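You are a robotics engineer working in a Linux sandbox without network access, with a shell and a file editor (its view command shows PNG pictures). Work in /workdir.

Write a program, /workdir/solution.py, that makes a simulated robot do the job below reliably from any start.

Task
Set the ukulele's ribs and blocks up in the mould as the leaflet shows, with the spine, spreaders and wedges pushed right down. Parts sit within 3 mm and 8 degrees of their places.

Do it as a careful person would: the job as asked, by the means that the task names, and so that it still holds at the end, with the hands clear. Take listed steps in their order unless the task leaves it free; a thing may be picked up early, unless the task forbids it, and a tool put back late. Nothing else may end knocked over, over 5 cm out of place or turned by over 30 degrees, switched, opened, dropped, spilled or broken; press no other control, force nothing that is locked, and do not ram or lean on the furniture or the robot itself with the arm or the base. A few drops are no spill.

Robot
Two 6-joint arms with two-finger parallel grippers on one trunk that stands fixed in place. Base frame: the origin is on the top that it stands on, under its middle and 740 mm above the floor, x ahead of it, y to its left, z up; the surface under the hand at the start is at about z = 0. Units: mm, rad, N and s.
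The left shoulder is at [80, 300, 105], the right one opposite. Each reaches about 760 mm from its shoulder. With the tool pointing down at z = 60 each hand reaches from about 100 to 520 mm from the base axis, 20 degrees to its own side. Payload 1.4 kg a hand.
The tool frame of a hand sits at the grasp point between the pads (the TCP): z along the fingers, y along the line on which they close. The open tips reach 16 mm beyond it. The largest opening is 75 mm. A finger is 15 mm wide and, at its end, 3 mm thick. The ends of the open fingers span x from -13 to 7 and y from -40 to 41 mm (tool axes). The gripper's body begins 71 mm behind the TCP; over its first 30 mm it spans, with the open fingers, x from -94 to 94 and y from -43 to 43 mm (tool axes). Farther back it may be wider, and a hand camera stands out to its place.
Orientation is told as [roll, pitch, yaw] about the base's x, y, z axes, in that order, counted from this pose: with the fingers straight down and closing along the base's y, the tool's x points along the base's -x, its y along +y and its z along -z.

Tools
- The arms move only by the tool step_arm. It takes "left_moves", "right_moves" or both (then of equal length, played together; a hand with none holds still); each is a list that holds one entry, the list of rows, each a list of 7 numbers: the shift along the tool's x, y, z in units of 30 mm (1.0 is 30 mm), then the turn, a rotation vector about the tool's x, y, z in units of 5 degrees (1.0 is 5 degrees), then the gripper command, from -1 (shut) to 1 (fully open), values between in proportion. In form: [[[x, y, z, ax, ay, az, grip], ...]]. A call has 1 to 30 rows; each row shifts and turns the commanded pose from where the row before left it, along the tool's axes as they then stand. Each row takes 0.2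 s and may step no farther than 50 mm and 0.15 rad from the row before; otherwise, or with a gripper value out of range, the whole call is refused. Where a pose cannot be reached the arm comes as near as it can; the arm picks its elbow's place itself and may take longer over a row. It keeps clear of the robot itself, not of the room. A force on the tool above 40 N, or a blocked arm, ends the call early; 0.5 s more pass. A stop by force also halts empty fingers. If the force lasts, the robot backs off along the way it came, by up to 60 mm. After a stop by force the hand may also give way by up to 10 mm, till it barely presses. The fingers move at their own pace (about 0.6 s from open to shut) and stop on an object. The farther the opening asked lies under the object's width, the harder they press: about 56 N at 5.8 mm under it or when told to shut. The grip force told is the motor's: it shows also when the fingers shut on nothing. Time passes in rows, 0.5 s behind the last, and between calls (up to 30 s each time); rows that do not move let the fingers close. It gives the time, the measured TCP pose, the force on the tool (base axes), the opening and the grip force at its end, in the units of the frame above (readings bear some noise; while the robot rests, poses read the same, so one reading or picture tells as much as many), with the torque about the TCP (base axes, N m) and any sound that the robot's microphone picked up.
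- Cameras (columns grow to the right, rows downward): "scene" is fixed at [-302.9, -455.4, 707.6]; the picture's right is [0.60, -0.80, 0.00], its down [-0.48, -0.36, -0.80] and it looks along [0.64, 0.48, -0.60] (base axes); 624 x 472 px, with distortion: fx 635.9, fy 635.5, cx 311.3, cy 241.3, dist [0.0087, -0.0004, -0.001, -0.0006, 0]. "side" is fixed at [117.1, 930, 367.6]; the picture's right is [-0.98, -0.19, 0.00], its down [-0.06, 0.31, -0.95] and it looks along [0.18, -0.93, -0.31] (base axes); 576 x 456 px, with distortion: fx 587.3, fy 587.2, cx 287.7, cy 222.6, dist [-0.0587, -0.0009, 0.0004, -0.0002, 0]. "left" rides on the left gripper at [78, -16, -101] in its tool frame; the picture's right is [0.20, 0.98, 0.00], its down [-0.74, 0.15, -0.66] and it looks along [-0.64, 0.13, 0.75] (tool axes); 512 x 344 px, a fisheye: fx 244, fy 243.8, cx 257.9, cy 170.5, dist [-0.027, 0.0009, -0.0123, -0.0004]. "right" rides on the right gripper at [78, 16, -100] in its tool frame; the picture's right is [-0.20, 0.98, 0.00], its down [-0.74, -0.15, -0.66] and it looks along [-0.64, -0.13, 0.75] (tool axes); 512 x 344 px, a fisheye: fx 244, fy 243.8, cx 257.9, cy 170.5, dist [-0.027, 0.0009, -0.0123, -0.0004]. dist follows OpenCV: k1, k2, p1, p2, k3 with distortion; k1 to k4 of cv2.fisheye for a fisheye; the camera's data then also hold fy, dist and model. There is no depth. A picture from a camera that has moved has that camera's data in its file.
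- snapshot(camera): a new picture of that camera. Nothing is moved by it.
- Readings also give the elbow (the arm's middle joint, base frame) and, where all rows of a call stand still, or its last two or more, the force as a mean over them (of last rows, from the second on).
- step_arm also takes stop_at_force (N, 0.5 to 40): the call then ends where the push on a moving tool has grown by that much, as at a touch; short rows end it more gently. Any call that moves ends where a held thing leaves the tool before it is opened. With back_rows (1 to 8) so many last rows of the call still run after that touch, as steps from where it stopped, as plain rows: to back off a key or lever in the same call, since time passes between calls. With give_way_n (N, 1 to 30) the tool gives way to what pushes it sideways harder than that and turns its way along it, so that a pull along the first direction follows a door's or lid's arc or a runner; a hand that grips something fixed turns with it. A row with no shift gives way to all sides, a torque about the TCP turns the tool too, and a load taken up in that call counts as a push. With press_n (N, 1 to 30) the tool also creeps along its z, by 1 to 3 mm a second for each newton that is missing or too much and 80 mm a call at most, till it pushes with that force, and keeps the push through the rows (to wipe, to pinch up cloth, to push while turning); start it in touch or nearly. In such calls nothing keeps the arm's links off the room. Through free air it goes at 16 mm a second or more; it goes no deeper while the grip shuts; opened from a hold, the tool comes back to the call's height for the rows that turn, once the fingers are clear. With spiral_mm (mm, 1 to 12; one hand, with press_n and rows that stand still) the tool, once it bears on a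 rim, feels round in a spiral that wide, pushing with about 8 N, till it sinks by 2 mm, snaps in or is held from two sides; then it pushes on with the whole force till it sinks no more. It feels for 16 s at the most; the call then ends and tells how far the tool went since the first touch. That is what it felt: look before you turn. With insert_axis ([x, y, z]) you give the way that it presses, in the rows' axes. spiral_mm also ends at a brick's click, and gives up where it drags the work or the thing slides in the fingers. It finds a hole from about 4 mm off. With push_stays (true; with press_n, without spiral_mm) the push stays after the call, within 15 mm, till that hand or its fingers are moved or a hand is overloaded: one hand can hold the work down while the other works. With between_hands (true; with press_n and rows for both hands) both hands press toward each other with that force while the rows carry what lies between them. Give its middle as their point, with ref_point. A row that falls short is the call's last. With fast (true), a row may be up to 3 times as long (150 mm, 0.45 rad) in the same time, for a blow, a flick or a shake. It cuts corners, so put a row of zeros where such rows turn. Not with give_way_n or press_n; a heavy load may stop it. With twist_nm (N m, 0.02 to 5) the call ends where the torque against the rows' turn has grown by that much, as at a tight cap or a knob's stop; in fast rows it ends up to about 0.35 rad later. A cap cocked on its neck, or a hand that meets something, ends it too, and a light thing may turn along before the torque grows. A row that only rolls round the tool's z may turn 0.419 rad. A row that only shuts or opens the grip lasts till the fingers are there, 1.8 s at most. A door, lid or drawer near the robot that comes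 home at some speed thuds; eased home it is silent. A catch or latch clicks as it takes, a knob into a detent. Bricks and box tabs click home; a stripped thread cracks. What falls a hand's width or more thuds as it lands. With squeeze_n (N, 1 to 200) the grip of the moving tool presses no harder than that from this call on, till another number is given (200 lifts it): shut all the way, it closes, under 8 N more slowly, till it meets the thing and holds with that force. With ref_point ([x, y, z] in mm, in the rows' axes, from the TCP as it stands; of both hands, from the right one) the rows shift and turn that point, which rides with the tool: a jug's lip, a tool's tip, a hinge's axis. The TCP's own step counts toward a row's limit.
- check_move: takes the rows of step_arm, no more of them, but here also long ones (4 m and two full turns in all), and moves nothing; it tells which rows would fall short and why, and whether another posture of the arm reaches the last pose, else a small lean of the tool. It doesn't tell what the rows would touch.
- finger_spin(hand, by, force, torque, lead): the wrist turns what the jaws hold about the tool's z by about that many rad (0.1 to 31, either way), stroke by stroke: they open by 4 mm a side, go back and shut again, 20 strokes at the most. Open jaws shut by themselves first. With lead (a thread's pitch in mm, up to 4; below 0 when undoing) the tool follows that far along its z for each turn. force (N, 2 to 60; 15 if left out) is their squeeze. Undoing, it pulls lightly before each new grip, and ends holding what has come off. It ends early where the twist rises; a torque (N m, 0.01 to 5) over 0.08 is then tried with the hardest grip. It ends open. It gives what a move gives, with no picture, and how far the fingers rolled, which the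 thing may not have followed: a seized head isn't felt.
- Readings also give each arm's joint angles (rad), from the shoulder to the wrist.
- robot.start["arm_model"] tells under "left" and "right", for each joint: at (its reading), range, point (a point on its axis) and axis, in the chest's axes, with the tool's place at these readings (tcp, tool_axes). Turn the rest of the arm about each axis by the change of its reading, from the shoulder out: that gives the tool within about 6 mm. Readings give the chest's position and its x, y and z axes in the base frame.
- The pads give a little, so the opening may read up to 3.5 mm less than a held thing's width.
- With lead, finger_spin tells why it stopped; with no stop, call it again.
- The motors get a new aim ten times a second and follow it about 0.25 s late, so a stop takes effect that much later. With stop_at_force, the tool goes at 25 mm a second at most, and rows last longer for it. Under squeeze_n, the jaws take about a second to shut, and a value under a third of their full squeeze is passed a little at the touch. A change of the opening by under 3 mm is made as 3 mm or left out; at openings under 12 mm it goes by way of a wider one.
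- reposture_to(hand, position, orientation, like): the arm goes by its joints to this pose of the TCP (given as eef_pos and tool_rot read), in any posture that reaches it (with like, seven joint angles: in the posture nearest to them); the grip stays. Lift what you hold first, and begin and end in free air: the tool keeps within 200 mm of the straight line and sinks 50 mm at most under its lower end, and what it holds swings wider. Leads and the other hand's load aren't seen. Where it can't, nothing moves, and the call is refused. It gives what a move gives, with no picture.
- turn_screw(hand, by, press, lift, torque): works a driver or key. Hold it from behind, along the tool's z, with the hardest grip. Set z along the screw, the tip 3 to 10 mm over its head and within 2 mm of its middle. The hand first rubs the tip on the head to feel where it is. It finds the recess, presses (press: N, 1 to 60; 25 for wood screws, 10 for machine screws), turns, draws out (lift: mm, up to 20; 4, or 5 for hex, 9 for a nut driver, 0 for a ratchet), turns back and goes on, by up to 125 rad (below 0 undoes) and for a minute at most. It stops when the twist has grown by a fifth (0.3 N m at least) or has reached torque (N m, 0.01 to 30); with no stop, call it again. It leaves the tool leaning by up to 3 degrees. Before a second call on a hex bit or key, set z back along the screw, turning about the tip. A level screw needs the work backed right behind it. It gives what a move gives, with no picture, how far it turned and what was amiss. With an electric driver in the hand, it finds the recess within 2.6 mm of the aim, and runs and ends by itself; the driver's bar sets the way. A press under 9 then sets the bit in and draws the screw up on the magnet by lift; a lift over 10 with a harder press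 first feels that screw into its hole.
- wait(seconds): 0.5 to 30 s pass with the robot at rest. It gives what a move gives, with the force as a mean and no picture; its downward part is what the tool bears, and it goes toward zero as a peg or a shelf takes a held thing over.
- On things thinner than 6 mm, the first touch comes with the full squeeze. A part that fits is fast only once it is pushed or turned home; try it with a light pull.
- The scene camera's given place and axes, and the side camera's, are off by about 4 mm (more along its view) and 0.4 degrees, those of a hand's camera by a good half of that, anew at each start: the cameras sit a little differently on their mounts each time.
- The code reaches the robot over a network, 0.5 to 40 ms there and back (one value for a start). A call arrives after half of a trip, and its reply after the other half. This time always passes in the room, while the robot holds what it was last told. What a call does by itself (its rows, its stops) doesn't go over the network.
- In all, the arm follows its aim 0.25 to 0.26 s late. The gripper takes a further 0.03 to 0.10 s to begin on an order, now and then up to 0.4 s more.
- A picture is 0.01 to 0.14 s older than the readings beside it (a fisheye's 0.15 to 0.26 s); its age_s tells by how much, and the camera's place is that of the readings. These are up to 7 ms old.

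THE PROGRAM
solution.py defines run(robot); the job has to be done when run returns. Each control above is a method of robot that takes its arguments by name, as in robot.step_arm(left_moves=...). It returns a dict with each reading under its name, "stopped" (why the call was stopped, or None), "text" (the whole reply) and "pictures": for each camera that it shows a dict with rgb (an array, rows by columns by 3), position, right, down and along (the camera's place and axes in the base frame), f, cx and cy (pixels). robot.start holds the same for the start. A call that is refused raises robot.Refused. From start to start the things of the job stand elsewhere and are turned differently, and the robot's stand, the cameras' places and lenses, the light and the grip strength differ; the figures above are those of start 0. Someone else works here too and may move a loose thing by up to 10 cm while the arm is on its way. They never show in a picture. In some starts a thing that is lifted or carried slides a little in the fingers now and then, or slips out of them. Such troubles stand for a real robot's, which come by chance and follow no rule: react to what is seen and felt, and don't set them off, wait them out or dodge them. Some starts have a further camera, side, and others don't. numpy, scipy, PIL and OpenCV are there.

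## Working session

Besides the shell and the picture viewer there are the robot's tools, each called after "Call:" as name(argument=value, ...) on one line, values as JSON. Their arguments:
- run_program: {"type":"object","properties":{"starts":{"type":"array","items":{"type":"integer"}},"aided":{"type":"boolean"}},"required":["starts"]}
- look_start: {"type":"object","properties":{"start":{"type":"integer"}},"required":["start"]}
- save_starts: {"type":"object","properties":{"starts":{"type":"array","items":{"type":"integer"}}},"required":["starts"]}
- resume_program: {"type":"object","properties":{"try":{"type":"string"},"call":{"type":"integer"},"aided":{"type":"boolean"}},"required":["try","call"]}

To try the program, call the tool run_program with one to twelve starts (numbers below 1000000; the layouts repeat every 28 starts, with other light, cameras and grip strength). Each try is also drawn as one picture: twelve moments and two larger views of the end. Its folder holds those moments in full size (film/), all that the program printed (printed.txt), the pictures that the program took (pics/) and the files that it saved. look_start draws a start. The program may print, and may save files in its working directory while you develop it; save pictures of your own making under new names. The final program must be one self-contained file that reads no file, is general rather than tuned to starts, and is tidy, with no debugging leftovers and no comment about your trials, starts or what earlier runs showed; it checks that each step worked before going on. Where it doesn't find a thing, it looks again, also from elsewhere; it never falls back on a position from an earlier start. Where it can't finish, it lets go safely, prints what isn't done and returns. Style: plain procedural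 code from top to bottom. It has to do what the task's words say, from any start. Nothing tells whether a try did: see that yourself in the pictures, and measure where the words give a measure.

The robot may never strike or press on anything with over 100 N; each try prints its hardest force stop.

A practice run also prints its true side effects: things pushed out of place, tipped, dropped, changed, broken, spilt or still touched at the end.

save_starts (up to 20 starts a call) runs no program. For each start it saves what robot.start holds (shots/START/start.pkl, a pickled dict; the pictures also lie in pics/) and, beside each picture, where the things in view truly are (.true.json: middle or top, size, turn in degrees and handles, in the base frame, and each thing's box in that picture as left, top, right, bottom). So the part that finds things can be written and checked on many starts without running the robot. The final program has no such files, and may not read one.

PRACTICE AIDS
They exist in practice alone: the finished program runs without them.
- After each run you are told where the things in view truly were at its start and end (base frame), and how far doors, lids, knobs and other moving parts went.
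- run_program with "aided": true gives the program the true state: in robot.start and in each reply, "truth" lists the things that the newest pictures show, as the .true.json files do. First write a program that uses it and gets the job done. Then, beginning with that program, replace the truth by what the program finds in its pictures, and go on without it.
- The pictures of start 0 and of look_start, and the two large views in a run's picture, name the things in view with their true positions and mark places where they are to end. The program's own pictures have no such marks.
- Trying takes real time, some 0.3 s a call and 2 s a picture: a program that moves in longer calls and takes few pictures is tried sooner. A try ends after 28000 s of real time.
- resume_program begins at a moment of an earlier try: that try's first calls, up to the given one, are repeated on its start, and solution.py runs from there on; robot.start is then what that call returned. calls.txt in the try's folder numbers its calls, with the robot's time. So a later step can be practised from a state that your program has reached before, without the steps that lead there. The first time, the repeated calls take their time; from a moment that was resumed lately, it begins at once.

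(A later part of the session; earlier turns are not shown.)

Call:
run_program(starts=[130,136,137,140,142,143,145,146,147,149,153,155])

```text
start 130: the program ran to its end; ended at 816 s after 600 calls; force stops 0; side effects: none; picture: runs/051_start130/film.png
truly, at the start (base frame, mm): bent mahogany rib middle [356.0, -123.0, 28.0], turned -86.0 degrees; bent mahogany rib middle [375.0, 279.0, 28.0], turned 82.0 degrees; wide neck block middle [170.0, 20.0, 36.0], turned -73.0 degrees; narrow tail block middle [114.0, 224.0, 36.0], turned 83.0 degrees; notched spine middle [436.0, -289.0, 20.0], turned -80.0 degrees; long spreader middle [446.0, 377.0, 24.0], turned -3.0 degrees; short spreader middle [94.0, -80.0, 24.0], turned -58.0 degrees; medium spreader middle [153.0, 378.0, 24.0], turned -87.0 degrees; walnut wedge middle [425.0, -82.0, 48.0], turned 0.0 degrees; walnut wedge middle [425.0, 222.0, 48.0], turned 0.0 degrees; brass saddle middle [328.0, 406.0, 7.0], turned -90.0 degrees; brass thumb nut middle [278.0, 408.0, 5.0], turned -90.0 degrees; brass saddle middle [328.0, 454.0, 7.0], turned -90.0 degrees; black jack socket middle [328.0, -485.0, 11.0], turned -90.0 degrees; black tailpiece middle [380.0, 490.0, 6.0], turned 0.0 degrees; silver bridge bar middle [437.0, 490.0, 6.0], turned 0.0 degrees
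truly, at the end (base frame, mm): bent mahogany rib middle [360.0, 30.0, 43.0], turned -90.0 degrees; bent mahogany rib middle [360.0, 110.0, 43.0], turned 90.0 degrees; wide neck block middle [466.0, 70.0, 46.0], turned 90.0 degrees; narrow tail block middle [252.0, 70.0, 46.0], turned 89.0 degrees; notched spine middle [359.0, 70.0, 30.0], turned 0.0 degrees; long spreader middle [300.0, 71.0, 39.0], turned -90.0 degrees; short spreader middle [382.0, 71.0, 39.0], turned -90.0 degrees; medium spreader middle [428.0, 69.0, 39.0], turned -90.0 degrees; walnut wedge middle [267.0, 69.0, 54.0], turned -1.0 degrees; walnut wedge middle [451.0, 71.0, 54.0], turned 0.0 degrees; large volume potentiometer middle [119.0, -485.0, 18.0], turned -90.0 degrees; large volume potentiometer middle [189.0, -485.0, 18.0], turned -90.0 degrees; blue tone potentiometer middle [259.0, -485.0, 18.0], turned -90.0 degrees; brass thumb nut middle [278.0, 457.0, 5.0], turned -90.0 degrees; brass thumb nut middle [278.0, 408.0, 5.0], turned -90.0 degrees; brass thumb nut middle [278.0, 506.0, 5.0], turned -90.0 degrees
[66] Trouble while setting the left rib: the left rib was not where it had been.
[543]    [543] REACH ["left hand out of reach, approached as far as the arm can: row 1 (row 1: the arm can't take that pose from this posture; short by 0.0 mm and 0.052 rad)"]
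[600] All parts are in their places.
calls 600 cpu 86 t 816.1

start 136: the program ran to its end; ended at 869 s after 557 calls; force stops 0; side effects: none; picture: runs/051_start136/film.png
truly, at the start (base frame, mm): bent mahogany rib middle [360.0, -110.0, 28.0], turned -90.0 degrees; bent mahogany rib middle [360.0, 250.0, 28.0], turned 90.0 degrees; wide neck block middle [217.0, -97.0, 36.0], turned -124.0 degrees; narrow tail block middle [89.0, 156.0, 36.0], turned 156.0 degrees; notched spine middle [384.0, -217.0, 20.0], turned 160.0 degrees; long spreader middle [422.0, 359.0, 24.0], turned 30.0 degrees; short spreader middle [187.0, -200.0, 24.0], turned -93.0 degrees; medium spreader middle [198.0, 366.0, 24.0], turned 52.0 degrees; walnut wedge middle [425.0, -82.0, 48.0], turned 0.0 degrees; walnut wedge middle [425.0, 222.0, 48.0], turned 0.0 degrees; brass saddle middle [328.0, 406.0, 7.0], turned -90.0 degrees; brass thumb nut middle [278.0, 408.0, 5.0], turned -90.0 degrees; brass saddle middle [328.0, 454.0, 7.0], turned -90.0 degrees; black tailpiece middle [380.0, 490.0, 6.0], turned 0.0 degrees; silver bridge bar middle [437.0, 490.0, 6.0], turned 0.0 degrees; brass thumb nut middle [278.0, 457.0, 5.0], turned -90.0 degrees
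truly, at the end (base frame, mm): bent mahogany rib middle [359.0, 30.0, 43.0], turned -90.0 degrees; bent mahogany rib middle [359.0, 110.0, 43.0], turned 90.0 degrees; wide neck block middle [466.0, 70.0, 46.0], turned -90.0 degrees; narrow tail block middle [252.0, 70.0, 46.0], turned -91.0 degrees; notched spine middle [360.0, 70.0, 30.0], turned 0.0 degrees; long spreader middle [300.0, 70.0, 39.0], turned -90.0 degrees; short spreader middle [382.0, 70.0, 39.0], turned -90.0 degrees; medium spreader middle [428.0, 70.0, 39.0], turned 90.0 degrees; walnut wedge middle [451.0, 70.0, 54.0], turned 0.0 degrees; walnut wedge middle [268.0, 71.0, 54.0], turned -1.0 degrees; large volume potentiometer middle [119.0, -485.0, 18.0], turned -90.0 degrees; large volume potentiometer middle [189.0, -485.0, 18.0], turned -90.0 degrees; white spacer collar middle [227.0, 498.0, 4.0], turned -90.0 degrees; blue tone potentiometer middle [259.0, -485.0, 18.0], turned -90.0 degrees; brass thumb nut middle [278.0, 457.0, 5.0], turned -90.0 degrees; brass thumb nut middle [278.0, 408.0, 5.0], turned -90.0 degrees
[282] Trouble while setting the spine: it does not go into its place.
[557] All parts are in their places.
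calls 557 cpu 86 t 868.6

start 137: the program ran to its end; ended at 834 s after 534 calls; force stops 0; side effects: none; picture: runs/051_start137/film.png
truly, at the start (base frame, mm): bent mahogany rib middle [360.0, -110.0, 28.0], turned -90.0 degrees; bent mahogany rib middle [360.0, 250.0, 28.0], turned 90.0 degrees; wide neck block middle [276.0, -77.0, 36.0], turned -95.0 degrees; narrow tail block middle [228.0, 227.0, 36.0], turned -85.0 degrees; notched spine middle [387.0, -258.0, 20.0], turned -131.0 degrees; long spreader middle [505.0, 369.0, 24.0], turned 171.0 degrees; short spreader middle [184.0, -206.0, 24.0], turned 32.0 degrees; medium spreader middle [274.0, 354.0, 24.0], turned 10.0 degrees; walnut wedge middle [425.0, -82.0, 48.0], turned 0.0 degrees; walnut wedge middle [425.0, 222.0, 48.0], turned 0.0 degrees; brass saddle middle [328.0, 406.0, 7.0], turned -90.0 degrees; brass thumb nut middle [278.0, 408.0, 5.0], turned -90.0 degrees; brass saddle middle [328.0, 454.0, 7.0], turned -90.0 degrees; black tailpiece middle [380.0, 490.0, 6.0], turned 0.0 degrees; silver bridge bar middle [437.0, 490.0, 6.0], turned 0.0 degrees; black jack socket middle [328.0, -485.0, 11.0], turned -90.0 degrees
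truly, at the end (base frame, mm): bent mahogany rib middle [359.0, 30.0, 43.0], turned -90.0 degrees; bent mahogany rib middle [359.0, 110.0, 43.0], turned 90.0 degrees; wide neck block middle [466.0, 70.0, 46.0], turned -90.0 degrees; narrow tail block middle [252.0, 70.0, 46.0], turned -90.0 degrees; notched spine middle [360.0, 71.0, 30.0], turned 0.0 degrees; long spreader middle [300.0, 71.0, 39.0], turned 90.0 degrees; short spreader middle [382.0, 70.0, 39.0], turned 90.0 degrees; medium spreader middle [428.0, 70.0, 39.0], turned -90.0 degrees; walnut wedge middle [267.0, 69.0, 54.0], turned 0.0 degrees; walnut wedge middle [451.0, 70.0, 54.0], turned 0.0 degrees; large volume potentiometer middle [119.0, -485.0, 18.0], turned -90.0 degrees; large volume potentiometer middle [189.0, -485.0, 18.0], turned -90.0 degrees; white spacer collar middle [227.0, 498.0, 4.0], turned -90.0 degrees; white spacer collar middle [227.0, 550.0, 4.0], turned -90.0 degrees; brass thumb nut middle [278.0, 457.0, 5.0], turned -90.0 degrees; brass thumb nut middle [278.0, 408.0, 5.0], turned -90.0 degrees
[534] All parts are in their places.
calls 534 cpu 95 t 834.0

start 140: the program ran to its end; ended at 697 s after 453 calls; force stops 0; side effects: none; picture: runs/051_start140/film.png
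truly, at the start (base frame, mm): bent mahogany rib middle [310.0, -60.0, 28.0], turned -90.0 degrees; bent mahogany rib middle [308.0, 309.0, 28.0], turned 86.0 degrees; wide neck block middle [180.0, -42.0, 36.0], turned -94.0 degrees; narrow tail block middle [138.0, 227.0, 36.0], turned -104.0 degrees; notched spine middle [350.0, -200.0, 20.0], turned -11.0 degrees; long spreader middle [393.0, 399.0, 24.0], turned 168.0 degrees; short spreader middle [211.0, -215.0, 24.0], turned -125.0 degrees; medium spreader middle [210.0, 403.0, 24.0], turned 11.0 degrees; walnut wedge middle [375.0, -32.0, 48.0], turned 0.0 degrees; walnut wedge middle [375.0, 272.0, 48.0], turned 0.0 degrees; black jack socket middle [278.0, -435.0, 11.0], turned -90.0 degrees; brass saddle middle [278.0, 456.0, 7.0], turned -90.0 degrees; leaflet middle [570.0, 108.0, 133.0], turned -89.0 degrees; blue tone potentiometer middle [209.0, -435.0, 18.0], turned -90.0 degrees; brass thumb nut middle [228.0, 458.0, 5.0], turned -90.0 degrees; brass saddle middle [278.0, 504.0, 7.0], turned -90.0 degrees
truly, at the end (base frame, mm): bent mahogany rib middle [309.0, 80.0, 43.0], turned -90.0 degrees; bent mahogany rib middle [309.0, 160.0, 43.0], turned 90.0 degrees; wide neck block middle [416.0, 120.0, 46.0], turned -90.0 degrees; narrow tail block middle [202.0, 120.0, 46.0], turned -91.0 degrees; notched spine middle [310.0, 120.0, 30.0], turned 0.0 degrees; long spreader middle [250.0, 120.0, 39.0], turned 90.0 degrees; short spreader middle [332.0, 120.0, 39.0], turned -90.0 degrees; medium spreader middle [378.0, 121.0, 39.0], turned -90.0 degrees; walnut wedge middle [218.0, 120.0, 54.0], turned -1.0 degrees; walnut wedge middle [401.0, 121.0, 54.0], turned 0.0 degrees; large volume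 potentiometer middle [139.0, -435.0, 18.0], turned -90.0 degrees; large volume potentiometer middle [69.0, -435.0, 18.0], turned -90.0 degrees; blue tone potentiometer middle [209.0, -435.0, 18.0], turned -90.0 degrees; brass thumb nut middle [228.0, 458.0, 5.0], turned -90.0 degrees; brass thumb nut middle [228.0, 507.0, 5.0], turned -90.0 degrees; white spacer collar middle [177.0, 548.0, 4.0], turned -90.0 degrees
[453] All parts are in their places.
calls 453 cpu 86 t 696.5

start 142: the program ran to its end; ended at 891 s after 573 calls; force stops 0; side effects: none; picture: runs/051_start142/film.png
truly, at the start (base frame, mm): bent mahogany rib middle [310.0, -160.0, 28.0], turned -90.0 degrees; bent mahogany rib middle [310.0, 200.0, 28.0], turned 90.0 degrees; wide neck block middle [155.0, -135.0, 36.0], turned -117.0 degrees; narrow tail block middle [123.0, 49.0, 36.0], turned 175.0 degrees; notched spine middle [368.0, -305.0, 20.0], turned 80.0 degrees; long spreader middle [379.0, 308.0, 24.0], turned -31.0 degrees; short spreader middle [101.0, -144.0, 24.0], turned 98.0 degrees; medium spreader middle [211.0, 294.0, 24.0], turned -9.0 degrees; walnut wedge middle [375.0, -132.0, 48.0], turned 0.0 degrees; walnut wedge middle [375.0, 172.0, 48.0], turned 0.0 degrees; brass saddle middle [278.0, 356.0, 7.0], turned -90.0 degrees; silver bridge bar middle [387.0, 440.0, 6.0], turned 0.0 degrees; black tailpiece middle [330.0, 440.0, 6.0], turned 0.0 degrees; brass saddle middle [278.0, 404.0, 7.0], turned -90.0 degrees; brass thumb nut middle [228.0, 358.0, 5.0], turned -90.0 degrees; brass saddle middle [278.0, 452.0, 7.0], turned -90.0 degrees
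truly, at the end (base frame, mm): bent mahogany rib middle [309.0, -20.0, 43.0], turned -90.0 degrees; bent mahogany rib middle [309.0, 60.0, 43.0], turned 90.0 degrees; wide neck block middle [416.0, 20.0, 46.0], turned -90.0 degrees; narrow tail block middle [202.0, 20.0, 46.0], turned -91.0 degrees; notched spine middle [310.0, 21.0, 30.0], turned 0.0 degrees; long spreader middle [250.0, 20.0, 39.0], turned -90.0 degrees; short spreader middle [332.0, 21.0, 39.0], turned -90.0 degrees; medium spreader middle [378.0, 21.0, 39.0], turned -90.0 degrees; walnut wedge middle [218.0, 19.0, 54.0], turned 0.0 degrees; walnut wedge middle [401.0, 20.0, 54.0], turned 0.0 degrees; white spacer collar middle [177.0, 448.0, 4.0], turned -90.0 degrees; large volume potentiometer middle [139.0, -535.0, 18.0], turned -90.0 degrees; white spacer collar middle [177.0, 500.0, 4.0], turned -90.0 degrees; large volume potentiometer middle [69.0, -535.0, 18.0], turned -90.0 degrees; brass thumb nut middle [228.0, 456.0, 5.0], turned -90.0 degrees; blue tone potentiometer middle [209.0, -535.0, 18.0], turned -90.0 degrees
[380]    [380] STOP stopped in row 9 (left hand): the held thing left the tool; the commanded pose is now the measured one
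[380] Trouble while setting the medium spreader: stopped in row 9 (left hand): the held thing left the tool; the commanded pose is now the measured one.
[573] All parts are in their places.
calls 573 cpu 135 t 891.3

start 143: the program ran to its end; ended at 725 s after 468 calls; force stops 0; side effects: none; picture: runs/051_start143/film.png
truly, at the start (base frame, mm): bent mahogany rib middle [351.0, -421.0, 28.0], turned -89.0 degrees; bent mahogany rib middle [360.0, -50.0, 28.0], turned 90.0 degrees; wide neck block middle [283.0, -384.0, 36.0], turned -115.0 degrees; narrow tail block middle [104.0, -100.0, 36.0], turned 137.0 degrees; notched spine middle [307.0, -558.0, 20.0], turned 7.0 degrees; long spreader middle [556.0, 35.0, 24.0], turned -173.0 degrees; short spreader middle [162.0, -469.0, 24.0], turned -20.0 degrees; medium spreader middle [200.0, 69.0, 24.0], turned -33.0 degrees; walnut wedge middle [425.0, -382.0, 48.0], turned 0.0 degrees; walnut wedge middle [425.0, -78.0, 48.0], turned 0.0 degrees; brass saddle middle [328.0, 250.0, 7.0], turned -90.0 degrees; black tailpiece middle [380.0, 190.0, 6.0], turned 0.0 degrees; silver bridge bar middle [437.0, 190.0, 6.0], turned 0.0 degrees; brass saddle middle [328.0, 202.0, 7.0], turned -90.0 degrees; brass thumb nut middle [278.0, 255.0, 5.0], turned -90.0 degrees; brass thumb nut middle [278.0, 206.0, 5.0], turned -90.0 degrees
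truly, at the end (base frame, mm): bent mahogany rib middle [359.0, -270.0, 43.0], turned -90.0 degrees; bent mahogany rib middle [359.0, -190.0, 43.0], turned 90.0 degrees; wide neck block middle [466.0, -230.0, 46.0], turned -90.0 degrees; narrow tail block middle [252.0, -230.0, 46.0], turned 91.0 degrees; notched spine middle [359.0, -230.0, 30.0], turned 0.0 degrees; long spreader middle [300.0, -231.0, 39.0], turned -90.0 degrees; short spreader middle [381.0, -230.0, 39.0], turned 90.0 degrees; medium spreader middle [427.0, -230.0, 39.0], turned -90.0 degrees; walnut wedge middle [267.0, -231.0, 54.0], turned 2.0 degrees; walnut wedge middle [451.0, -230.0, 54.0], turned 0.0 degrees; teal bass body middle [345.0, 492.0, 33.0], turned -90.0 degrees; white spacer collar middle [227.0, 250.0, 4.0], turned -90.0 degrees; brass thumb nut middle [278.0, 255.0, 5.0], turned -90.0 degrees; white spacer collar middle [227.0, 198.0, 4.0], turned -90.0 degrees; brass saddle middle [328.0, 250.0, 7.0], turned -90.0 degrees; brass thumb nut middle [278.0, 206.0, 5.0], turned -90.0 degrees
[207]    [207] STOP stopped in row 10 (right hand): the held thing left the tool; the commanded pose is now the measured one
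[207] Trouble while setting the spine: stopped in row 10 (right hand): the held thing left the tool; the commanded pose is now the measured one.
[468] All parts are in their places.
calls 468 cpu 85 t 724.6

start 145: the program ran to its end; ended at 833 s after 535 calls; force stops 0; side effects: none; picture: runs/051_start145/film.png
truly, at the start (base frame, mm): bent mahogany rib middle [364.0, -218.0, 28.0], turned -90.0 degrees; bent mahogany rib middle [367.0, 155.0, 28.0], turned 88.0 degrees; wide neck block middle [291.0, -182.0, 36.0], turned -85.0 degrees; narrow tail block middle [172.0, 83.0, 36.0], turned -106.0 degrees; notched spine middle [439.0, -401.0, 20.0], turned 36.0 degrees; long spreader middle [339.0, 247.0, 24.0], turned 19.0 degrees; short spreader middle [260.0, -322.0, 24.0], turned -138.0 degrees; medium spreader middle [145.0, 207.0, 24.0], turned -155.0 degrees; walnut wedge middle [425.0, -182.0, 48.0], turned 0.0 degrees; walnut wedge middle [425.0, 122.0, 48.0], turned 0.0 degrees; brass saddle middle [328.0, 306.0, 7.0], turned -90.0 degrees; brass saddle middle [328.0, 354.0, 7.0], turned -90.0 degrees; black tailpiece middle [380.0, 390.0, 6.0], turned 0.0 degrees; silver bridge bar middle [437.0, 390.0, 6.0], turned 0.0 degrees; brass thumb nut middle [278.0, 308.0, 5.0], turned -90.0 degrees; brass saddle middle [328.0, 402.0, 7.0], turned -90.0 degrees
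truly, at the end (base frame, mm): bent mahogany rib middle [359.0, -70.0, 43.0], turned -90.0 degrees; bent mahogany rib middle [359.0, 10.0, 43.0], turned 90.0 degrees; wide neck block middle [466.0, -30.0, 46.0], turned -90.0 degrees; narrow tail block middle [252.0, -30.0, 46.0], turned -90.0 degrees; notched spine middle [360.0, -30.0, 30.0], turned 0.0 degrees; long spreader middle [300.0, -30.0, 39.0], turned -90.0 degrees; short spreader middle [382.0, -30.0, 39.0], turned -90.0 degrees; medium spreader middle [428.0, -29.0, 39.0], turned -91.0 degrees; walnut wedge middle [451.0, -31.0, 54.0], turned 0.0 degrees; walnut wedge middle [267.0, -30.0, 54.0], turned 0.0 degrees; white spacer collar middle [227.0, 450.0, 4.0], turned -90.0 degrees; white spacer collar middle [227.0, 398.0, 4.0], turned -90.0 degrees; large volume potentiometer middle [119.0, -585.0, 18.0], turned -90.0 degrees; large volume potentiometer middle [189.0, -585.0, 18.0], turned -90.0 degrees; brass saddle middle [328.0, 450.0, 7.0], turned -90.0 degrees; brass saddle middle [328.0, 402.0, 7.0], turned -90.0 degrees
[155]    [155] REACH ["right hand out of reach, approached as far as the arm can: row 1 (row 1: the arm can't take that pose from this posture; short by 0.0 mm and 0.052 rad)"]
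[477]    [477] REACH ["right hand out of reach, approached as far as the arm can: row 1 (row 1: the arm can't take that pose from this posture; short by 0.0 mm and 0.052 rad)"]
[524]    [524] REACH ["left hand out of reach, approached as far as the arm can: row 1 (row 1: the arm can't take that pose from this posture; short by 0.0 mm and 0.052 rad)"]
[535] All parts are in their places.
calls 535 cpu 113 t 833.1

start 146: the program ran to its end; ended at 806 s after 519 calls; force stops 0; side effects: none; picture: runs/051_start146/film.png
truly, at the start (base frame, mm): bent mahogany rib middle [360.0, -60.0, 28.0], turned -90.0 degrees; bent mahogany rib middle [360.0, 300.0, 28.0], turned 90.0 degrees; wide neck block middle [215.0, -29.0, 36.0], turned -76.0 degrees; narrow tail block middle [157.0, 266.0, 36.0], turned 157.0 degrees; notched spine middle [386.0, -212.0, 20.0], turned -159.0 degrees; long spreader middle [491.0, 414.0, 24.0], turned 26.0 degrees; short spreader middle [170.0, -175.0, 24.0], turned 99.0 degrees; medium spreader middle [310.0, 376.0, 24.0], turned 179.0 degrees; walnut wedge middle [425.0, -32.0, 48.0], turned 0.0 degrees; walnut wedge middle [425.0, 272.0, 48.0], turned 0.0 degrees; black jack socket middle [328.0, -435.0, 11.0], turned -90.0 degrees; brass saddle middle [328.0, 456.0, 7.0], turned -90.0 degrees; blue tone potentiometer middle [259.0, -435.0, 18.0], turned -90.0 degrees; brass thumb nut middle [278.0, 458.0, 5.0], turned -90.0 degrees; brass saddle middle [328.0, 504.0, 7.0], turned -90.0 degrees; brass thumb nut middle [278.0, 507.0, 5.0], turned -90.0 degrees
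truly, at the end (base frame, mm): bent mahogany rib middle [360.0, 80.0, 43.0], turned -90.0 degrees; bent mahogany rib middle [360.0, 160.0, 43.0], turned 90.0 degrees; wide neck block middle [466.0, 120.0, 46.0], turned 90.0 degrees; narrow tail block middle [252.0, 120.0, 46.0], turned -91.0 degrees; notched spine middle [359.0, 120.0, 30.0], turned 0.0 degrees; long spreader middle [300.0, 120.0, 39.0], turned -90.0 degrees; short spreader middle [382.0, 120.0, 39.0], turned 90.0 degrees; medium spreader middle [428.0, 120.0, 39.0], turned 90.0 degrees; walnut wedge middle [451.0, 121.0, 54.0], turned 0.0 degrees; walnut wedge middle [268.0, 121.0, 54.0], turned -1.0 degrees; large volume potentiometer middle [119.0, -435.0, 18.0], turned -90.0 degrees; large volume potentiometer middle [189.0, -435.0, 18.0], turned -90.0 degrees; blue tone potentiometer middle [259.0, -435.0, 18.0], turned -90.0 degrees; brass thumb nut middle [278.0, 458.0, 5.0], turned -90.0 degrees; tapered control panel middle [120.0, -600.0, 11.0], turned -90.0 degrees; white spacer collar middle [227.0, 548.0, 4.0], turned -90.0 degrees
[519] All parts are in their places.
calls 519 cpu 95 t 806.4

start 147: the program ran to its end; ended at 1479 s after 793 calls; force stops 0; side effects: none; picture: runs/051_start147/film.png
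truly, at the start (base frame, mm): bent mahogany rib middle [366.0, -106.0, 28.0], turned -91.0 degrees; bent mahogany rib middle [360.0, 300.0, 28.0], turned 90.0 degrees; wide neck block middle [270.0, -35.0, 36.0], turned -81.0 degrees; narrow tail block middle [152.0, 313.0, 36.0], turned -24.0 degrees; notched spine middle [363.0, -184.0, 20.0], turned 4.0 degrees; long spreader middle [359.0, 375.0, 24.0], turned -6.0 degrees; short spreader middle [143.0, -127.0, 24.0], turned -18.0 degrees; medium spreader middle [178.0, 462.0, 24.0], turned -79.0 degrees; walnut wedge middle [425.0, -32.0, 48.0], turned 0.0 degrees; walnut wedge middle [425.0, 272.0, 48.0], turned 0.0 degrees; black jack socket middle [328.0, -435.0, 11.0], turned -90.0 degrees; brass saddle middle [328.0, 456.0, 7.0], turned -90.0 degrees; blue tone potentiometer middle [259.0, -435.0, 18.0], turned -90.0 degrees; brass thumb nut middle [278.0, 458.0, 5.0], turned -90.0 degrees; brass saddle middle [328.0, 504.0, 7.0], turned -90.0 degrees; brass thumb nut middle [278.0, 507.0, 5.0], turned -90.0 degrees
truly, at the end (base frame, mm): bent mahogany rib middle [360.0, 79.0, 43.0], turned -90.0 degrees; bent mahogany rib middle [360.0, 161.0, 43.0], turned 90.0 degrees; wide neck block middle [466.0, 120.0, 46.0], turned -90.0 degrees; narrow tail block middle [253.0, 120.0, 46.0], turned 90.0 degrees; notched spine middle [358.0, 121.0, 30.0], turned 0.0 degrees; long spreader middle [300.0, 121.0, 39.0], turned -91.0 degrees; short spreader middle [381.0, 121.0, 39.0], turned -89.0 degrees; medium spreader middle [156.0, 453.0, 8.0], turned -77.0 degrees; walnut wedge middle [425.0, -32.0, 48.0], turned 0.0 degrees; walnut wedge middle [425.0, 272.0, 48.0], turned 0.0 degrees; large volume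 potentiometer middle [119.0, -435.0, 18.0], turned -90.0 degrees; large volume potentiometer middle [189.0, -435.0, 18.0], turned -90.0 degrees; blue tone potentiometer middle [259.0, -435.0, 18.0], turned -90.0 degrees; white spacer collar middle [227.0, 548.0, 4.0], turned -90.0 degrees; tapered control panel middle [120.0, -600.0, 11.0], turned -90.0 degrees; brass thumb nut middle [278.0, 458.0, 5.0], turned -90.0 degrees
[473]    [473] STOP stopped in row 9 (left hand): the held thing left the tool; the commanded pose is now the measured one
[473] Trouble while setting the medium spreader: stopped in row 9 (left hand): the held thing left the tool; the commanded pose is now the measured one.
[514] Trouble while setting the medium spreader: the medium spreader was not found.
[559] Trouble while setting the medium spreader: the medium spreader was not found.
[604] Trouble while setting the medium spreader: the medium spreader was not found.
[648] Trouble while setting the medium spreader: the medium spreader was not found.
[693] Trouble while setting the medium spreader: the medium spreader was not found.
[738] Trouble while setting the medium spreader: the medium spreader was not found.
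[783] Trouble while setting the medium spreader: the medium spreader was not found.
[791] Stopping: the medium spreader could not be set in its place.
[793] Not done: medium spreader, neck wedge, tail wedge
calls 793 cpu 194 t 1479.0

start 149: the program ran to its end; ended at 951 s after 755 calls; force stops 0; side effects: none; picture: runs/051_start149/film.png
truly, at the start (base frame, mm): bent mahogany rib middle [360.0, -60.0, 28.0], turned -90.0 degrees; bent mahogany rib middle [364.0, 315.0, 28.0], turned 86.0 degrees; wide neck block middle [171.0, 93.0, 36.0], turned -73.0 degrees; narrow tail block middle [139.0, 256.0, 36.0], turned -51.0 degrees; notched spine middle [351.0, -171.0, 20.0], turned -18.0 degrees; long spreader middle [458.0, 397.0, 24.0], turned 178.0 degrees; short spreader middle [115.0, -151.0, 24.0], turned -44.0 degrees; medium spreader middle [235.0, 444.0, 24.0], turned 87.0 degrees; walnut wedge middle [425.0, -32.0, 48.0], turned 0.0 degrees; walnut wedge middle [425.0, 272.0, 48.0], turned 0.0 degrees; black jack socket middle [328.0, -435.0, 11.0], turned -90.0 degrees; brass saddle middle [328.0, 456.0, 7.0], turned -90.0 degrees; blue tone potentiometer middle [259.0, -435.0, 18.0], turned -90.0 degrees; brass thumb nut middle [278.0, 458.0, 5.0], turned -90.0 degrees; brass saddle middle [328.0, 504.0, 7.0], turned -90.0 degrees; brass thumb nut middle [278.0, 507.0, 5.0], turned -90.0 degrees
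truly, at the end (base frame, mm): bent mahogany rib middle [359.0, 80.0, 43.0], turned -90.0 degrees; bent mahogany rib middle [359.0, 160.0, 43.0], turned 90.0 degrees; wide neck block middle [465.0, 120.0, 46.0], turned 90.0 degrees; narrow tail block middle [252.0, 121.0, 46.0], turned 90.0 degrees; notched spine middle [358.0, 120.0, 30.0], turned 0.0 degrees; long spreader middle [300.0, 119.0, 39.0], turned 90.0 degrees; short spreader middle [382.0, 120.0, 39.0], turned -90.0 degrees; medium spreader middle [427.0, 121.0, 39.0], turned -91.0 degrees; walnut wedge middle [450.0, 121.0, 54.0], turned 0.0 degrees; walnut wedge middle [267.0, 120.0, 54.0], turned 0.0 degrees; large volume potentiometer middle [119.0, -435.0, 18.0], turned -90.0 degrees; large volume potentiometer middle [189.0, -435.0, 18.0], turned -90.0 degrees; blue tone potentiometer middle [259.0, -435.0, 18.0], turned -90.0 degrees; tapered control panel middle [120.0, -600.0, 11.0], turned -90.0 degrees; white spacer collar middle [227.0, 548.0, 4.0], turned -90.0 degrees; brass thumb nut middle [278.0, 458.0, 5.0], turned -90.0 degrees
[471] Trouble while setting the spine: it does not go into its place.
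[755] All parts are in their places.
calls 755 cpu 132 t 951.0

start 153: the program ran to its end; ended at 814 s after 529 calls; force stops 0; side effects: none; picture: runs/051_start153/film.png
truly, at the start (base frame, mm): bent mahogany rib middle [349.0, -63.0, 28.0], turned -89.0 degrees; bent mahogany rib middle [360.0, 300.0, 28.0], turned 90.0 degrees; wide neck block middle [343.0, -34.0, 36.0], turned -79.0 degrees; narrow tail block middle [161.0, 228.0, 36.0], turned -127.0 degrees; notched spine middle [502.0, -151.0, 20.0], turned -1.0 degrees; long spreader middle [444.0, 401.0, 24.0], turned 20.0 degrees; short spreader middle [160.0, -149.0, 24.0], turned -104.0 degrees; medium spreader middle [154.0, 409.0, 24.0], turned 36.0 degrees; walnut wedge middle [425.0, -32.0, 48.0], turned 0.0 degrees; walnut wedge middle [425.0, 272.0, 48.0], turned 0.0 degrees; black jack socket middle [328.0, -435.0, 11.0], turned -90.0 degrees; brass saddle middle [328.0, 456.0, 7.0], turned -90.0 degrees; blue tone potentiometer middle [259.0, -435.0, 18.0], turned -90.0 degrees; brass thumb nut middle [278.0, 458.0, 5.0], turned -90.0 degrees; brass saddle middle [328.0, 504.0, 7.0], turned -90.0 degrees; leaflet middle [632.0, 166.0, 133.0], turned -90.0 degrees
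truly, at the end (base frame, mm): bent mahogany rib middle [359.0, 80.0, 43.0], turned -90.0 degrees; bent mahogany rib middle [359.0, 160.0, 43.0], turned 90.0 degrees; wide neck block middle [466.0, 120.0, 46.0], turned -90.0 degrees; narrow tail block middle [252.0, 120.0, 46.0], turned 91.0 degrees; notched spine middle [360.0, 120.0, 30.0], turned 0.0 degrees; long spreader middle [300.0, 120.0, 39.0], turned -90.0 degrees; short spreader middle [382.0, 120.0, 39.0], turned -90.0 degrees; medium spreader middle [428.0, 120.0, 39.0], turned 90.0 degrees; walnut wedge middle [268.0, 119.0, 54.0], turned 1.0 degrees; walnut wedge middle [451.0, 121.0, 54.0], turned 0.0 degrees; large volume potentiometer middle [119.0, -435.0, 18.0], turned -90.0 degrees; large volume potentiometer middle [189.0, -435.0, 18.0], turned -90.0 degrees; blue tone potentiometer middle [259.0, -435.0, 18.0], turned -90.0 degrees; tapered control panel middle [120.0, -600.0, 11.0], turned -90.0 degrees; white spacer collar middle [227.0, 548.0, 4.0], turned -90.0 degrees; brass thumb nut middle [278.0, 458.0, 5.0], turned -90.0 degrees
[529] All parts are in their places.
calls 529 cpu 99 t 814.4

start 155: the program ran to its end; ended at 830 s after 557 calls; force stops 0; side effects: none; picture: runs/051_start155/film.png
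truly, at the start (base frame, mm): bent mahogany rib middle [260.0, -139.0, 28.0], turned -100.0 degrees; bent mahogany rib middle [260.0, 250.0, 28.0], turned 90.0 degrees; wide neck block middle [239.0, -81.0, 36.0], turned -59.0 degrees; narrow tail block middle [247.0, 211.0, 36.0], turned -89.0 degrees; notched spine middle [292.0, -263.0, 20.0], turned 24.0 degrees; long spreader middle [276.0, 327.0, 24.0], turned -173.0 degrees; short spreader middle [14.0, -96.0, 24.0], turned 39.0 degrees; medium spreader middle [-61.0, 213.0, 24.0], turned 69.0 degrees; walnut wedge middle [325.0, -82.0, 48.0], turned 0.0 degrees; walnut wedge middle [325.0, 222.0, 48.0], turned 0.0 degrees; brass saddle middle [228.0, 406.0, 7.0], turned -90.0 degrees; silver bridge bar middle [337.0, 490.0, 6.0], turned 0.0 degrees; black tailpiece middle [280.0, 490.0, 6.0], turned 0.0 degrees; leaflet middle [534.0, 70.0, 133.0], turned -90.0 degrees; brass saddle middle [228.0, 454.0, 7.0], turned -90.0 degrees; brass thumb nut middle [178.0, 408.0, 5.0], turned -90.0 degrees
truly, at the end (base frame, mm): bent mahogany rib middle [259.0, 30.0, 43.0], turned -90.0 degrees; bent mahogany rib middle [259.0, 110.0, 43.0], turned 90.0 degrees; wide neck block middle [366.0, 69.0, 46.0], turned -90.0 degrees; narrow tail block middle [152.0, 70.0, 46.0], turned -90.0 degrees; notched spine middle [260.0, 70.0, 30.0], turned 0.0 degrees; long spreader middle [200.0, 70.0, 39.0], turned 90.0 degrees; short spreader middle [282.0, 70.0, 39.0], turned -90.0 degrees; medium spreader middle [328.0, 70.0, 39.0], turned 90.0 degrees; walnut wedge middle [168.0, 69.0, 54.0], turned 0.0 degrees; walnut wedge middle [351.0, 70.0, 54.0], turned 0.0 degrees; blue tone potentiometer middle [159.0, -485.0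, 18.0], turned -90.0 degrees; large volume potentiometer middle [89.0, -485.0, 18.0], turned -90.0 degrees; brass thumb nut middle [178.0, 457.0, 5.0], turned -90.0 degrees; brass thumb nut middle [178.0, 408.0, 5.0], turned -90.0 degrees; white spacer collar middle [127.0, 498.0, 4.0], turned -90.0 degrees; brass thumb nut middle [178.0, 506.0, 5.0], turned -90.0 degrees
[292] Trouble while setting the short spreader: the medium spreader was not where it had been.
[557] All parts are in their places.
calls 557 cpu 114 t 829.8
```

```bash
cd /workdir; for p in "147 455 476" "142 362 400" "143 190 230"; do set -- $p; echo "--- $1"; awk -F'[][]' -v a=$2 -v b=$3 '$2>=a && $2<=b' runs/051_start$1/trace.txt | grep -v "check\|SEATED" | cut -c1-190; done
```

```text
--- 147
[458]    watch  -0.7   0.3  -0.3  -0.3  -0.1   0.5 q0.58/1091 op15.0 [ 5 -4  3] ih 
[461] LETGO q0.78/121  21.8   0.3  14.2   0.0   0.0 -89.4
[461] PLAN medium spreader left cost 2.6 tilt 16 tcp [32.5 -0.  40. ] open 36 w 16.0 src [-183.  344.  -79.] tgt [68.  0. 14. 90.]
[473] PRINT    [473] STOP stopped in row 9 (left hand): the held thing left the tool; the commanded pose is now the measured one
[473] PRINT Trouble while setting the medium spreader: stopped in row 9 (left hand): the held thing left the tool; the commanded pose is now the measured one.
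[474] CHECK_ASSEMBLY
--- 142
[362]    watch  -0.5   0.8   0.7  -0.1   0.3   0.1 q0.52/938 op14.8 [ 1 -3  0] ih 
[365] LETGO q0.70/65  22.0   1.4  14.6   0.4   0.4  90.5
[369] PLAN medium spreader left cost 5.0 tilt 16 tcp [ 2.5  0.  36. ] open 36 w 16.0 src [-99. 274.  -9.] tgt [-19. 206.   0.  43.]
[380] PRINT    [380] STOP stopped in row 9 (left hand): the held thing left the tool; the commanded pose is now the measured one
[380] PRINT Trouble while setting the medium spreader: stopped in row 9 (left hand): the held thing left the tool; the commanded pose is now the measured one.
[381] CHECK_ASSEMBLY
[387] ASSEMBLY OK
[387] FIND_AGAIN medium spreader
[395] FOUND [('medium spreader', (-92, 272, -19, 0.61)), ('neck wedge', (64, 153, -179, 0.0)), ('tail wedge', (65, -151, -1, 0.0)), ('wedge holder', (65, 153, 91, 0.52)), ('wedge holder', (6
--- 143
[193]    watch   0.5  -0.2  -0.0  -0.2   0.1  -0.0 q0.78/478 op29.1 [ 4 -1  3] ih 
[196] LETGO q0.58/61 -106.5  -0.4   9.0   0.1   0.2 -90.3
[196] PLAN spine right cost 1.1 tilt 0 tcp [-4.   0.  29.6] open 38 w 18.0 src [ -53. -328.    8.] tgt [-0.  0. 10.  0.]
[207] PRINT    [207] STOP stopped in row 10 (right hand): the held thing left the tool; the commanded pose is now the measured one
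[207] PRINT Trouble while setting the spine: stopped in row 10 (right hand): the held thing left the tool; the commanded pose is now the measured one.
[208] CHECK_ASSEMBLY
[210] ASSEMBLY OK
[210] FIND_AGAIN spine
[218] FOUND [('spine', (-52, -328, 7, 0.56)), ('long spreader', (194, 266, -172, 0.56)), ('short spreader', (-198, -240, -19, 0.61)), ('medium spreader', (-160, 298, 147, 0.62)), ('neck wedg
[218] PLAN spine right cost 1.1 tilt 0 tcp [-4.   0.  29.6] open 38 w 18.0 src [ -52. -328.    7.] tgt [-0.  0. 10.  0.]
[230]    watch -49.8 -327.6  32.0  -0.2  -0.5   6.2 q0.76/199 op17.4 [ 1  0 -4] ih 
[230] TAKEN spine off plan   1.1  -0.0  -0.1   0.3  -0.2   0.0 op 17.4
```

```bash
cd /workdir; awk -F'[][]' '$2>=170 && $2<=240' runs/051_start136/trace.txt | grep -v "check\|SEATED" | cut -c1-150 | grep -A32 "PLAN spine"; echo; grep -n "PLAN" runs/051_start149/trace.txt | cut -c1-170;  awk -F'[][]' '$2>=340 && $2<=425' runs/051_start149/trace.txt | grep -v "check\|SEATED" | cut -c1-150 | grep -A36 "PLAN spine"
```

```text
[193] PLAN spine right cost 5.2 tilt 8 tcp [-31.3   0.   44.5] open 38 w 18.0 src [  24. -287.  160.] tgt [-0.  0. 10.  0.]
[207]    watch  24.4 -287.2  29.5  -0.1  -0.1 -19.7 q0.69/37 FREE op17.1 [ 1  1 -3] ih 
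[207] TAKEN spine off plan   1.6   0.2  -1.3   0.0  -0.2  -0.0 op 17.1
[210]    watch  -0.8  -0.1  81.1  -0.3   0.5   0.8 q0.72/492 op17.1 [-2 -4 -2] ih 
[210]   gate rise 4.8 aside [2.5 2.5]
[212]    watch   1.1  -0.8   5.6   6.3   0.3   0.2 q0.67/396 op17.1 [3 6 0] ih 
[214]    watch   3.1  -0.8   6.4   6.5  -0.2  -0.3 q0.65/400 op17.1 [ 1  1 -2] ih 
[216]    watch   3.5   1.4   7.1   6.8  -0.3  -0.3 q0.67/425 op17.1 [ 2  1 -2] ih 
[218]    watch   3.4   1.7   5.1   7.0  -0.4  -0.2 q0.67/418 op17.1 [5 4 1] ih 
[223]    watch -12.4 -17.8   4.0  -3.8   1.6  -0.2 q0.68/437 op17.1 [-3 -5  5] ih 
[223]   -> FAILED
[224]   gate rise 4.8 aside [2.5 3.7]
[226]    watch   2.2   4.0   8.7   6.8  -0.2   0.5 q0.66/422 op17.1 [2 6 0] ih 
[228]    watch   2.9   4.2   5.2   7.1  -0.4   0.0 q0.67/415 op17.1 [1 0 7] ih 
[233]    watch -13.2 -23.4   4.1  -4.3   1.5  -1.1 q0.67/448 op17.1 [-2 -4  6] ih 
[233]   -> FAILED
[234]   gate rise 4.8 aside [2.5 1.3]
[236]    watch   1.5  -1.1   7.2   6.9  -0.5   0.0 q0.66/400 op17.1 [2 5 0] ih 
[238]    watch   1.5   0.0   6.4   7.0  -0.3   0.2 q0.68/411 op17.1 [-2 -5 -2] ih 
[240]    watch   2.2  -1.8   6.3   6.5  -0.4  -0.4 q0.67/400 op17.1 [-3 -5 -3] ih 

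3:[56] PLAN left rib left cost 1.8 tilt 0 tcp [-6.5 12.5 56.8] open 23 w 2.6 src [  5. 205.  -4.] tgt [ 0. 50. 14.  0.]
20:[92] PLAN right rib right cost 2.7 tilt 16 tcp [ -8.6 -13.9  58.5] open 23 w 2.6 src [  -0. -190.   -0.] tgt [  0. -50.  14.   0.]
41:[133] PLAN neck block left cost 2.9 tilt 16 tcp [ 0.   5.5 71.1] open 58 w 38.0 src [-190.  -27.  -73.] tgt [106.   0.  10.  90.]
61:[311] PLAN tail block left cost 13.4 tilt 24 sidling tcp [-14.7   0.   75.6] open 36 w 16.0 src [-221.  136.  128.] tgt [-207.  -65.    0. -157.]
68:[331] PLAN tail block left cost 2.0 tilt 0 tcp [ 0.   3.  59.4] open 50 w 30.0 src [-206.  -66. -157.] tgt [-107.    0.   10.  -90.]
86:[364] PLAN spine left cost 3.9 tilt 28 tcp [-34.2   0.   36.5] open 38 w 18.0 src [  -8. -292.  -19.] tgt [-0.  0. 10.  0.]
153:[487] PLAN spine left cost 1.2 tilt 8 tcp [-5.3  0.  29.5] open 38 w 18.0 src [-216.  -82.  -85.] tgt [-0.  0. 10.  0.]
169:[521] PLAN long spreader left cost 2.2 tilt 8 tcp [28.7  0.  36.2] open 36 w 16.0 src [ 98. 277.  -2.] tgt [-60.   0.  14. -90.]
193:[567] PLAN short spreader right cost 4.5 tilt 36 tcp [-17.7  -0.   42.6] open 36 w 16.0 src [-245. -271.  -44.] tgt [ 22.   0.  14. -90.]
224:[625] PLAN medium spreader left cost 2.4 tilt 8 tcp [-31.3   0.   36.2] open 36 w 16.0 src [-125.  325.   87.] tgt [ 68.   0.  14. -90.]
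249:[673] PLAN neck wedge left cost 2.9 tilt 28 tcp [ 7.2 -0.  85.9] open 34 w 14.0 src [  64. -151.  178.] tgt [ 91.   0.  10. 180.]
274:[714] PLAN tail wedge left cost 3.5 tilt 16 tcp [-2.5  0.  91.7] open 34 w 14.0 src [ 65. 152.   1.] tgt [-93.   0.  10.   0.]
[364] PLAN spine left cost 3.9 tilt 28 tcp [-34.2   0.   36.5] open 38 w 18.0 src [  -8. -292.  -19.] tgt [-0.  0. 10.  0.]
[377]    watch  -9.8 -288.5  29.2   0.2   0.2 -18.9 q0.69/194 op17.4 [-4 10 -4] ih 
[377] TAKEN spine off plan  -0.9   0.7  -1.8   0.3   0.1   0.5 op 17.4
[379]    watch  -2.4   1.6  78.2   0.3   0.6   0.1 q0.72/489 op17.4 [-1 -1  2] ih 
[379]   gate rise 4.8 aside [2.5 2.5]
[381]    watch   1.4   2.5   7.8   6.9   0.3   0.5 q0.56/444 op17.4 [0 0 1] ih 
[383]    watch  -2.2   1.6   5.1   7.1   9.3   0.2 q0.53/406 op17.4 [1 0 6] ih  -3.8  -0.4   1.8  -0.3   9.4   0.2
[385]    watch   1.3  -1.0  10.3   6.8  -1.2  -1.2 q0.54/246 op17.4 [ 0 -1  7] ih 
[390]    watch  -5.8 -15.6  10.2  -3.1   0.2  -2.2 q0.55/289 op17.4 [-1 -1 11] ih 
[390]   -> FAILED
[391]   gate rise 4.8 aside [2.5 3.7]
[393]    watch  -0.4   4.2   9.4   7.5   0.2  -0.5 q0.53/248 op17.4 [-2  3 -2] ih 
[395]    watch   3.5   4.5  10.3   7.1  -0.5   0.3 q0.55/246 op17.4 [-1 -2  5] ih 
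[397]    watch   4.3   4.3   9.9   7.2  -1.2   0.3 q0.56/228 op17.4 [-1  0 12] ih 
[399]    watch   4.6   4.1  10.0   7.3  -1.5   0.3 q0.51/226 op17.4 [-2  2 14] ih 
[404]    watch   0.6  -1.4   5.7  -0.7  -1.2  -0.1 q0.53/235 op17.4 [ 0 -1  8] ih 
[404]   -> FAILED
[405]   gate rise 4.8 aside [2.5 1.3]
[407]    watch   1.4   0.1   8.7   7.1   0.3  -0.7 q0.56/255 op17.4 [-3  4 -1] ih 
[409]    watch   1.4   0.3   8.9   7.1  -0.6  -0.4 q0.57/249 op17.4 [ 4 -3  2] ih 
[411]    watch   1.5   0.3   9.1   7.1  -0.9  -0.3 q0.56/247 op17.4 [-5 -1 13] ih 
[413]    watch   1.6   0.2   9.2   7.0  -1.0  -0.3 q0.56/248 op17.4 [-7 -1 17] ih 
[418]    watch   0.6  -1.4   5.9  -0.8  -1.4  -0.2 q0.51/235 op17.4 [ 1 -1  8] ih 
[418]   -> FAILED
[419]   gate rise 4.8 aside [3.7 3.7]
[421]    watch   2.3   1.5   9.8   7.0  -0.5  -0.7 q0.55/238 op17.4 [-4  4  0] ih 
[423]    watch   2.2   1.3   9.7   7.2  -0.3  -0.2 q0.54/247 op17.4 [-5  1  0] ih 
[425]    watch   2.3   1.4  10.0   6.3  -0.4   0.0 q0.54/247 op17.4 [ 0 -4  2] ih 
```

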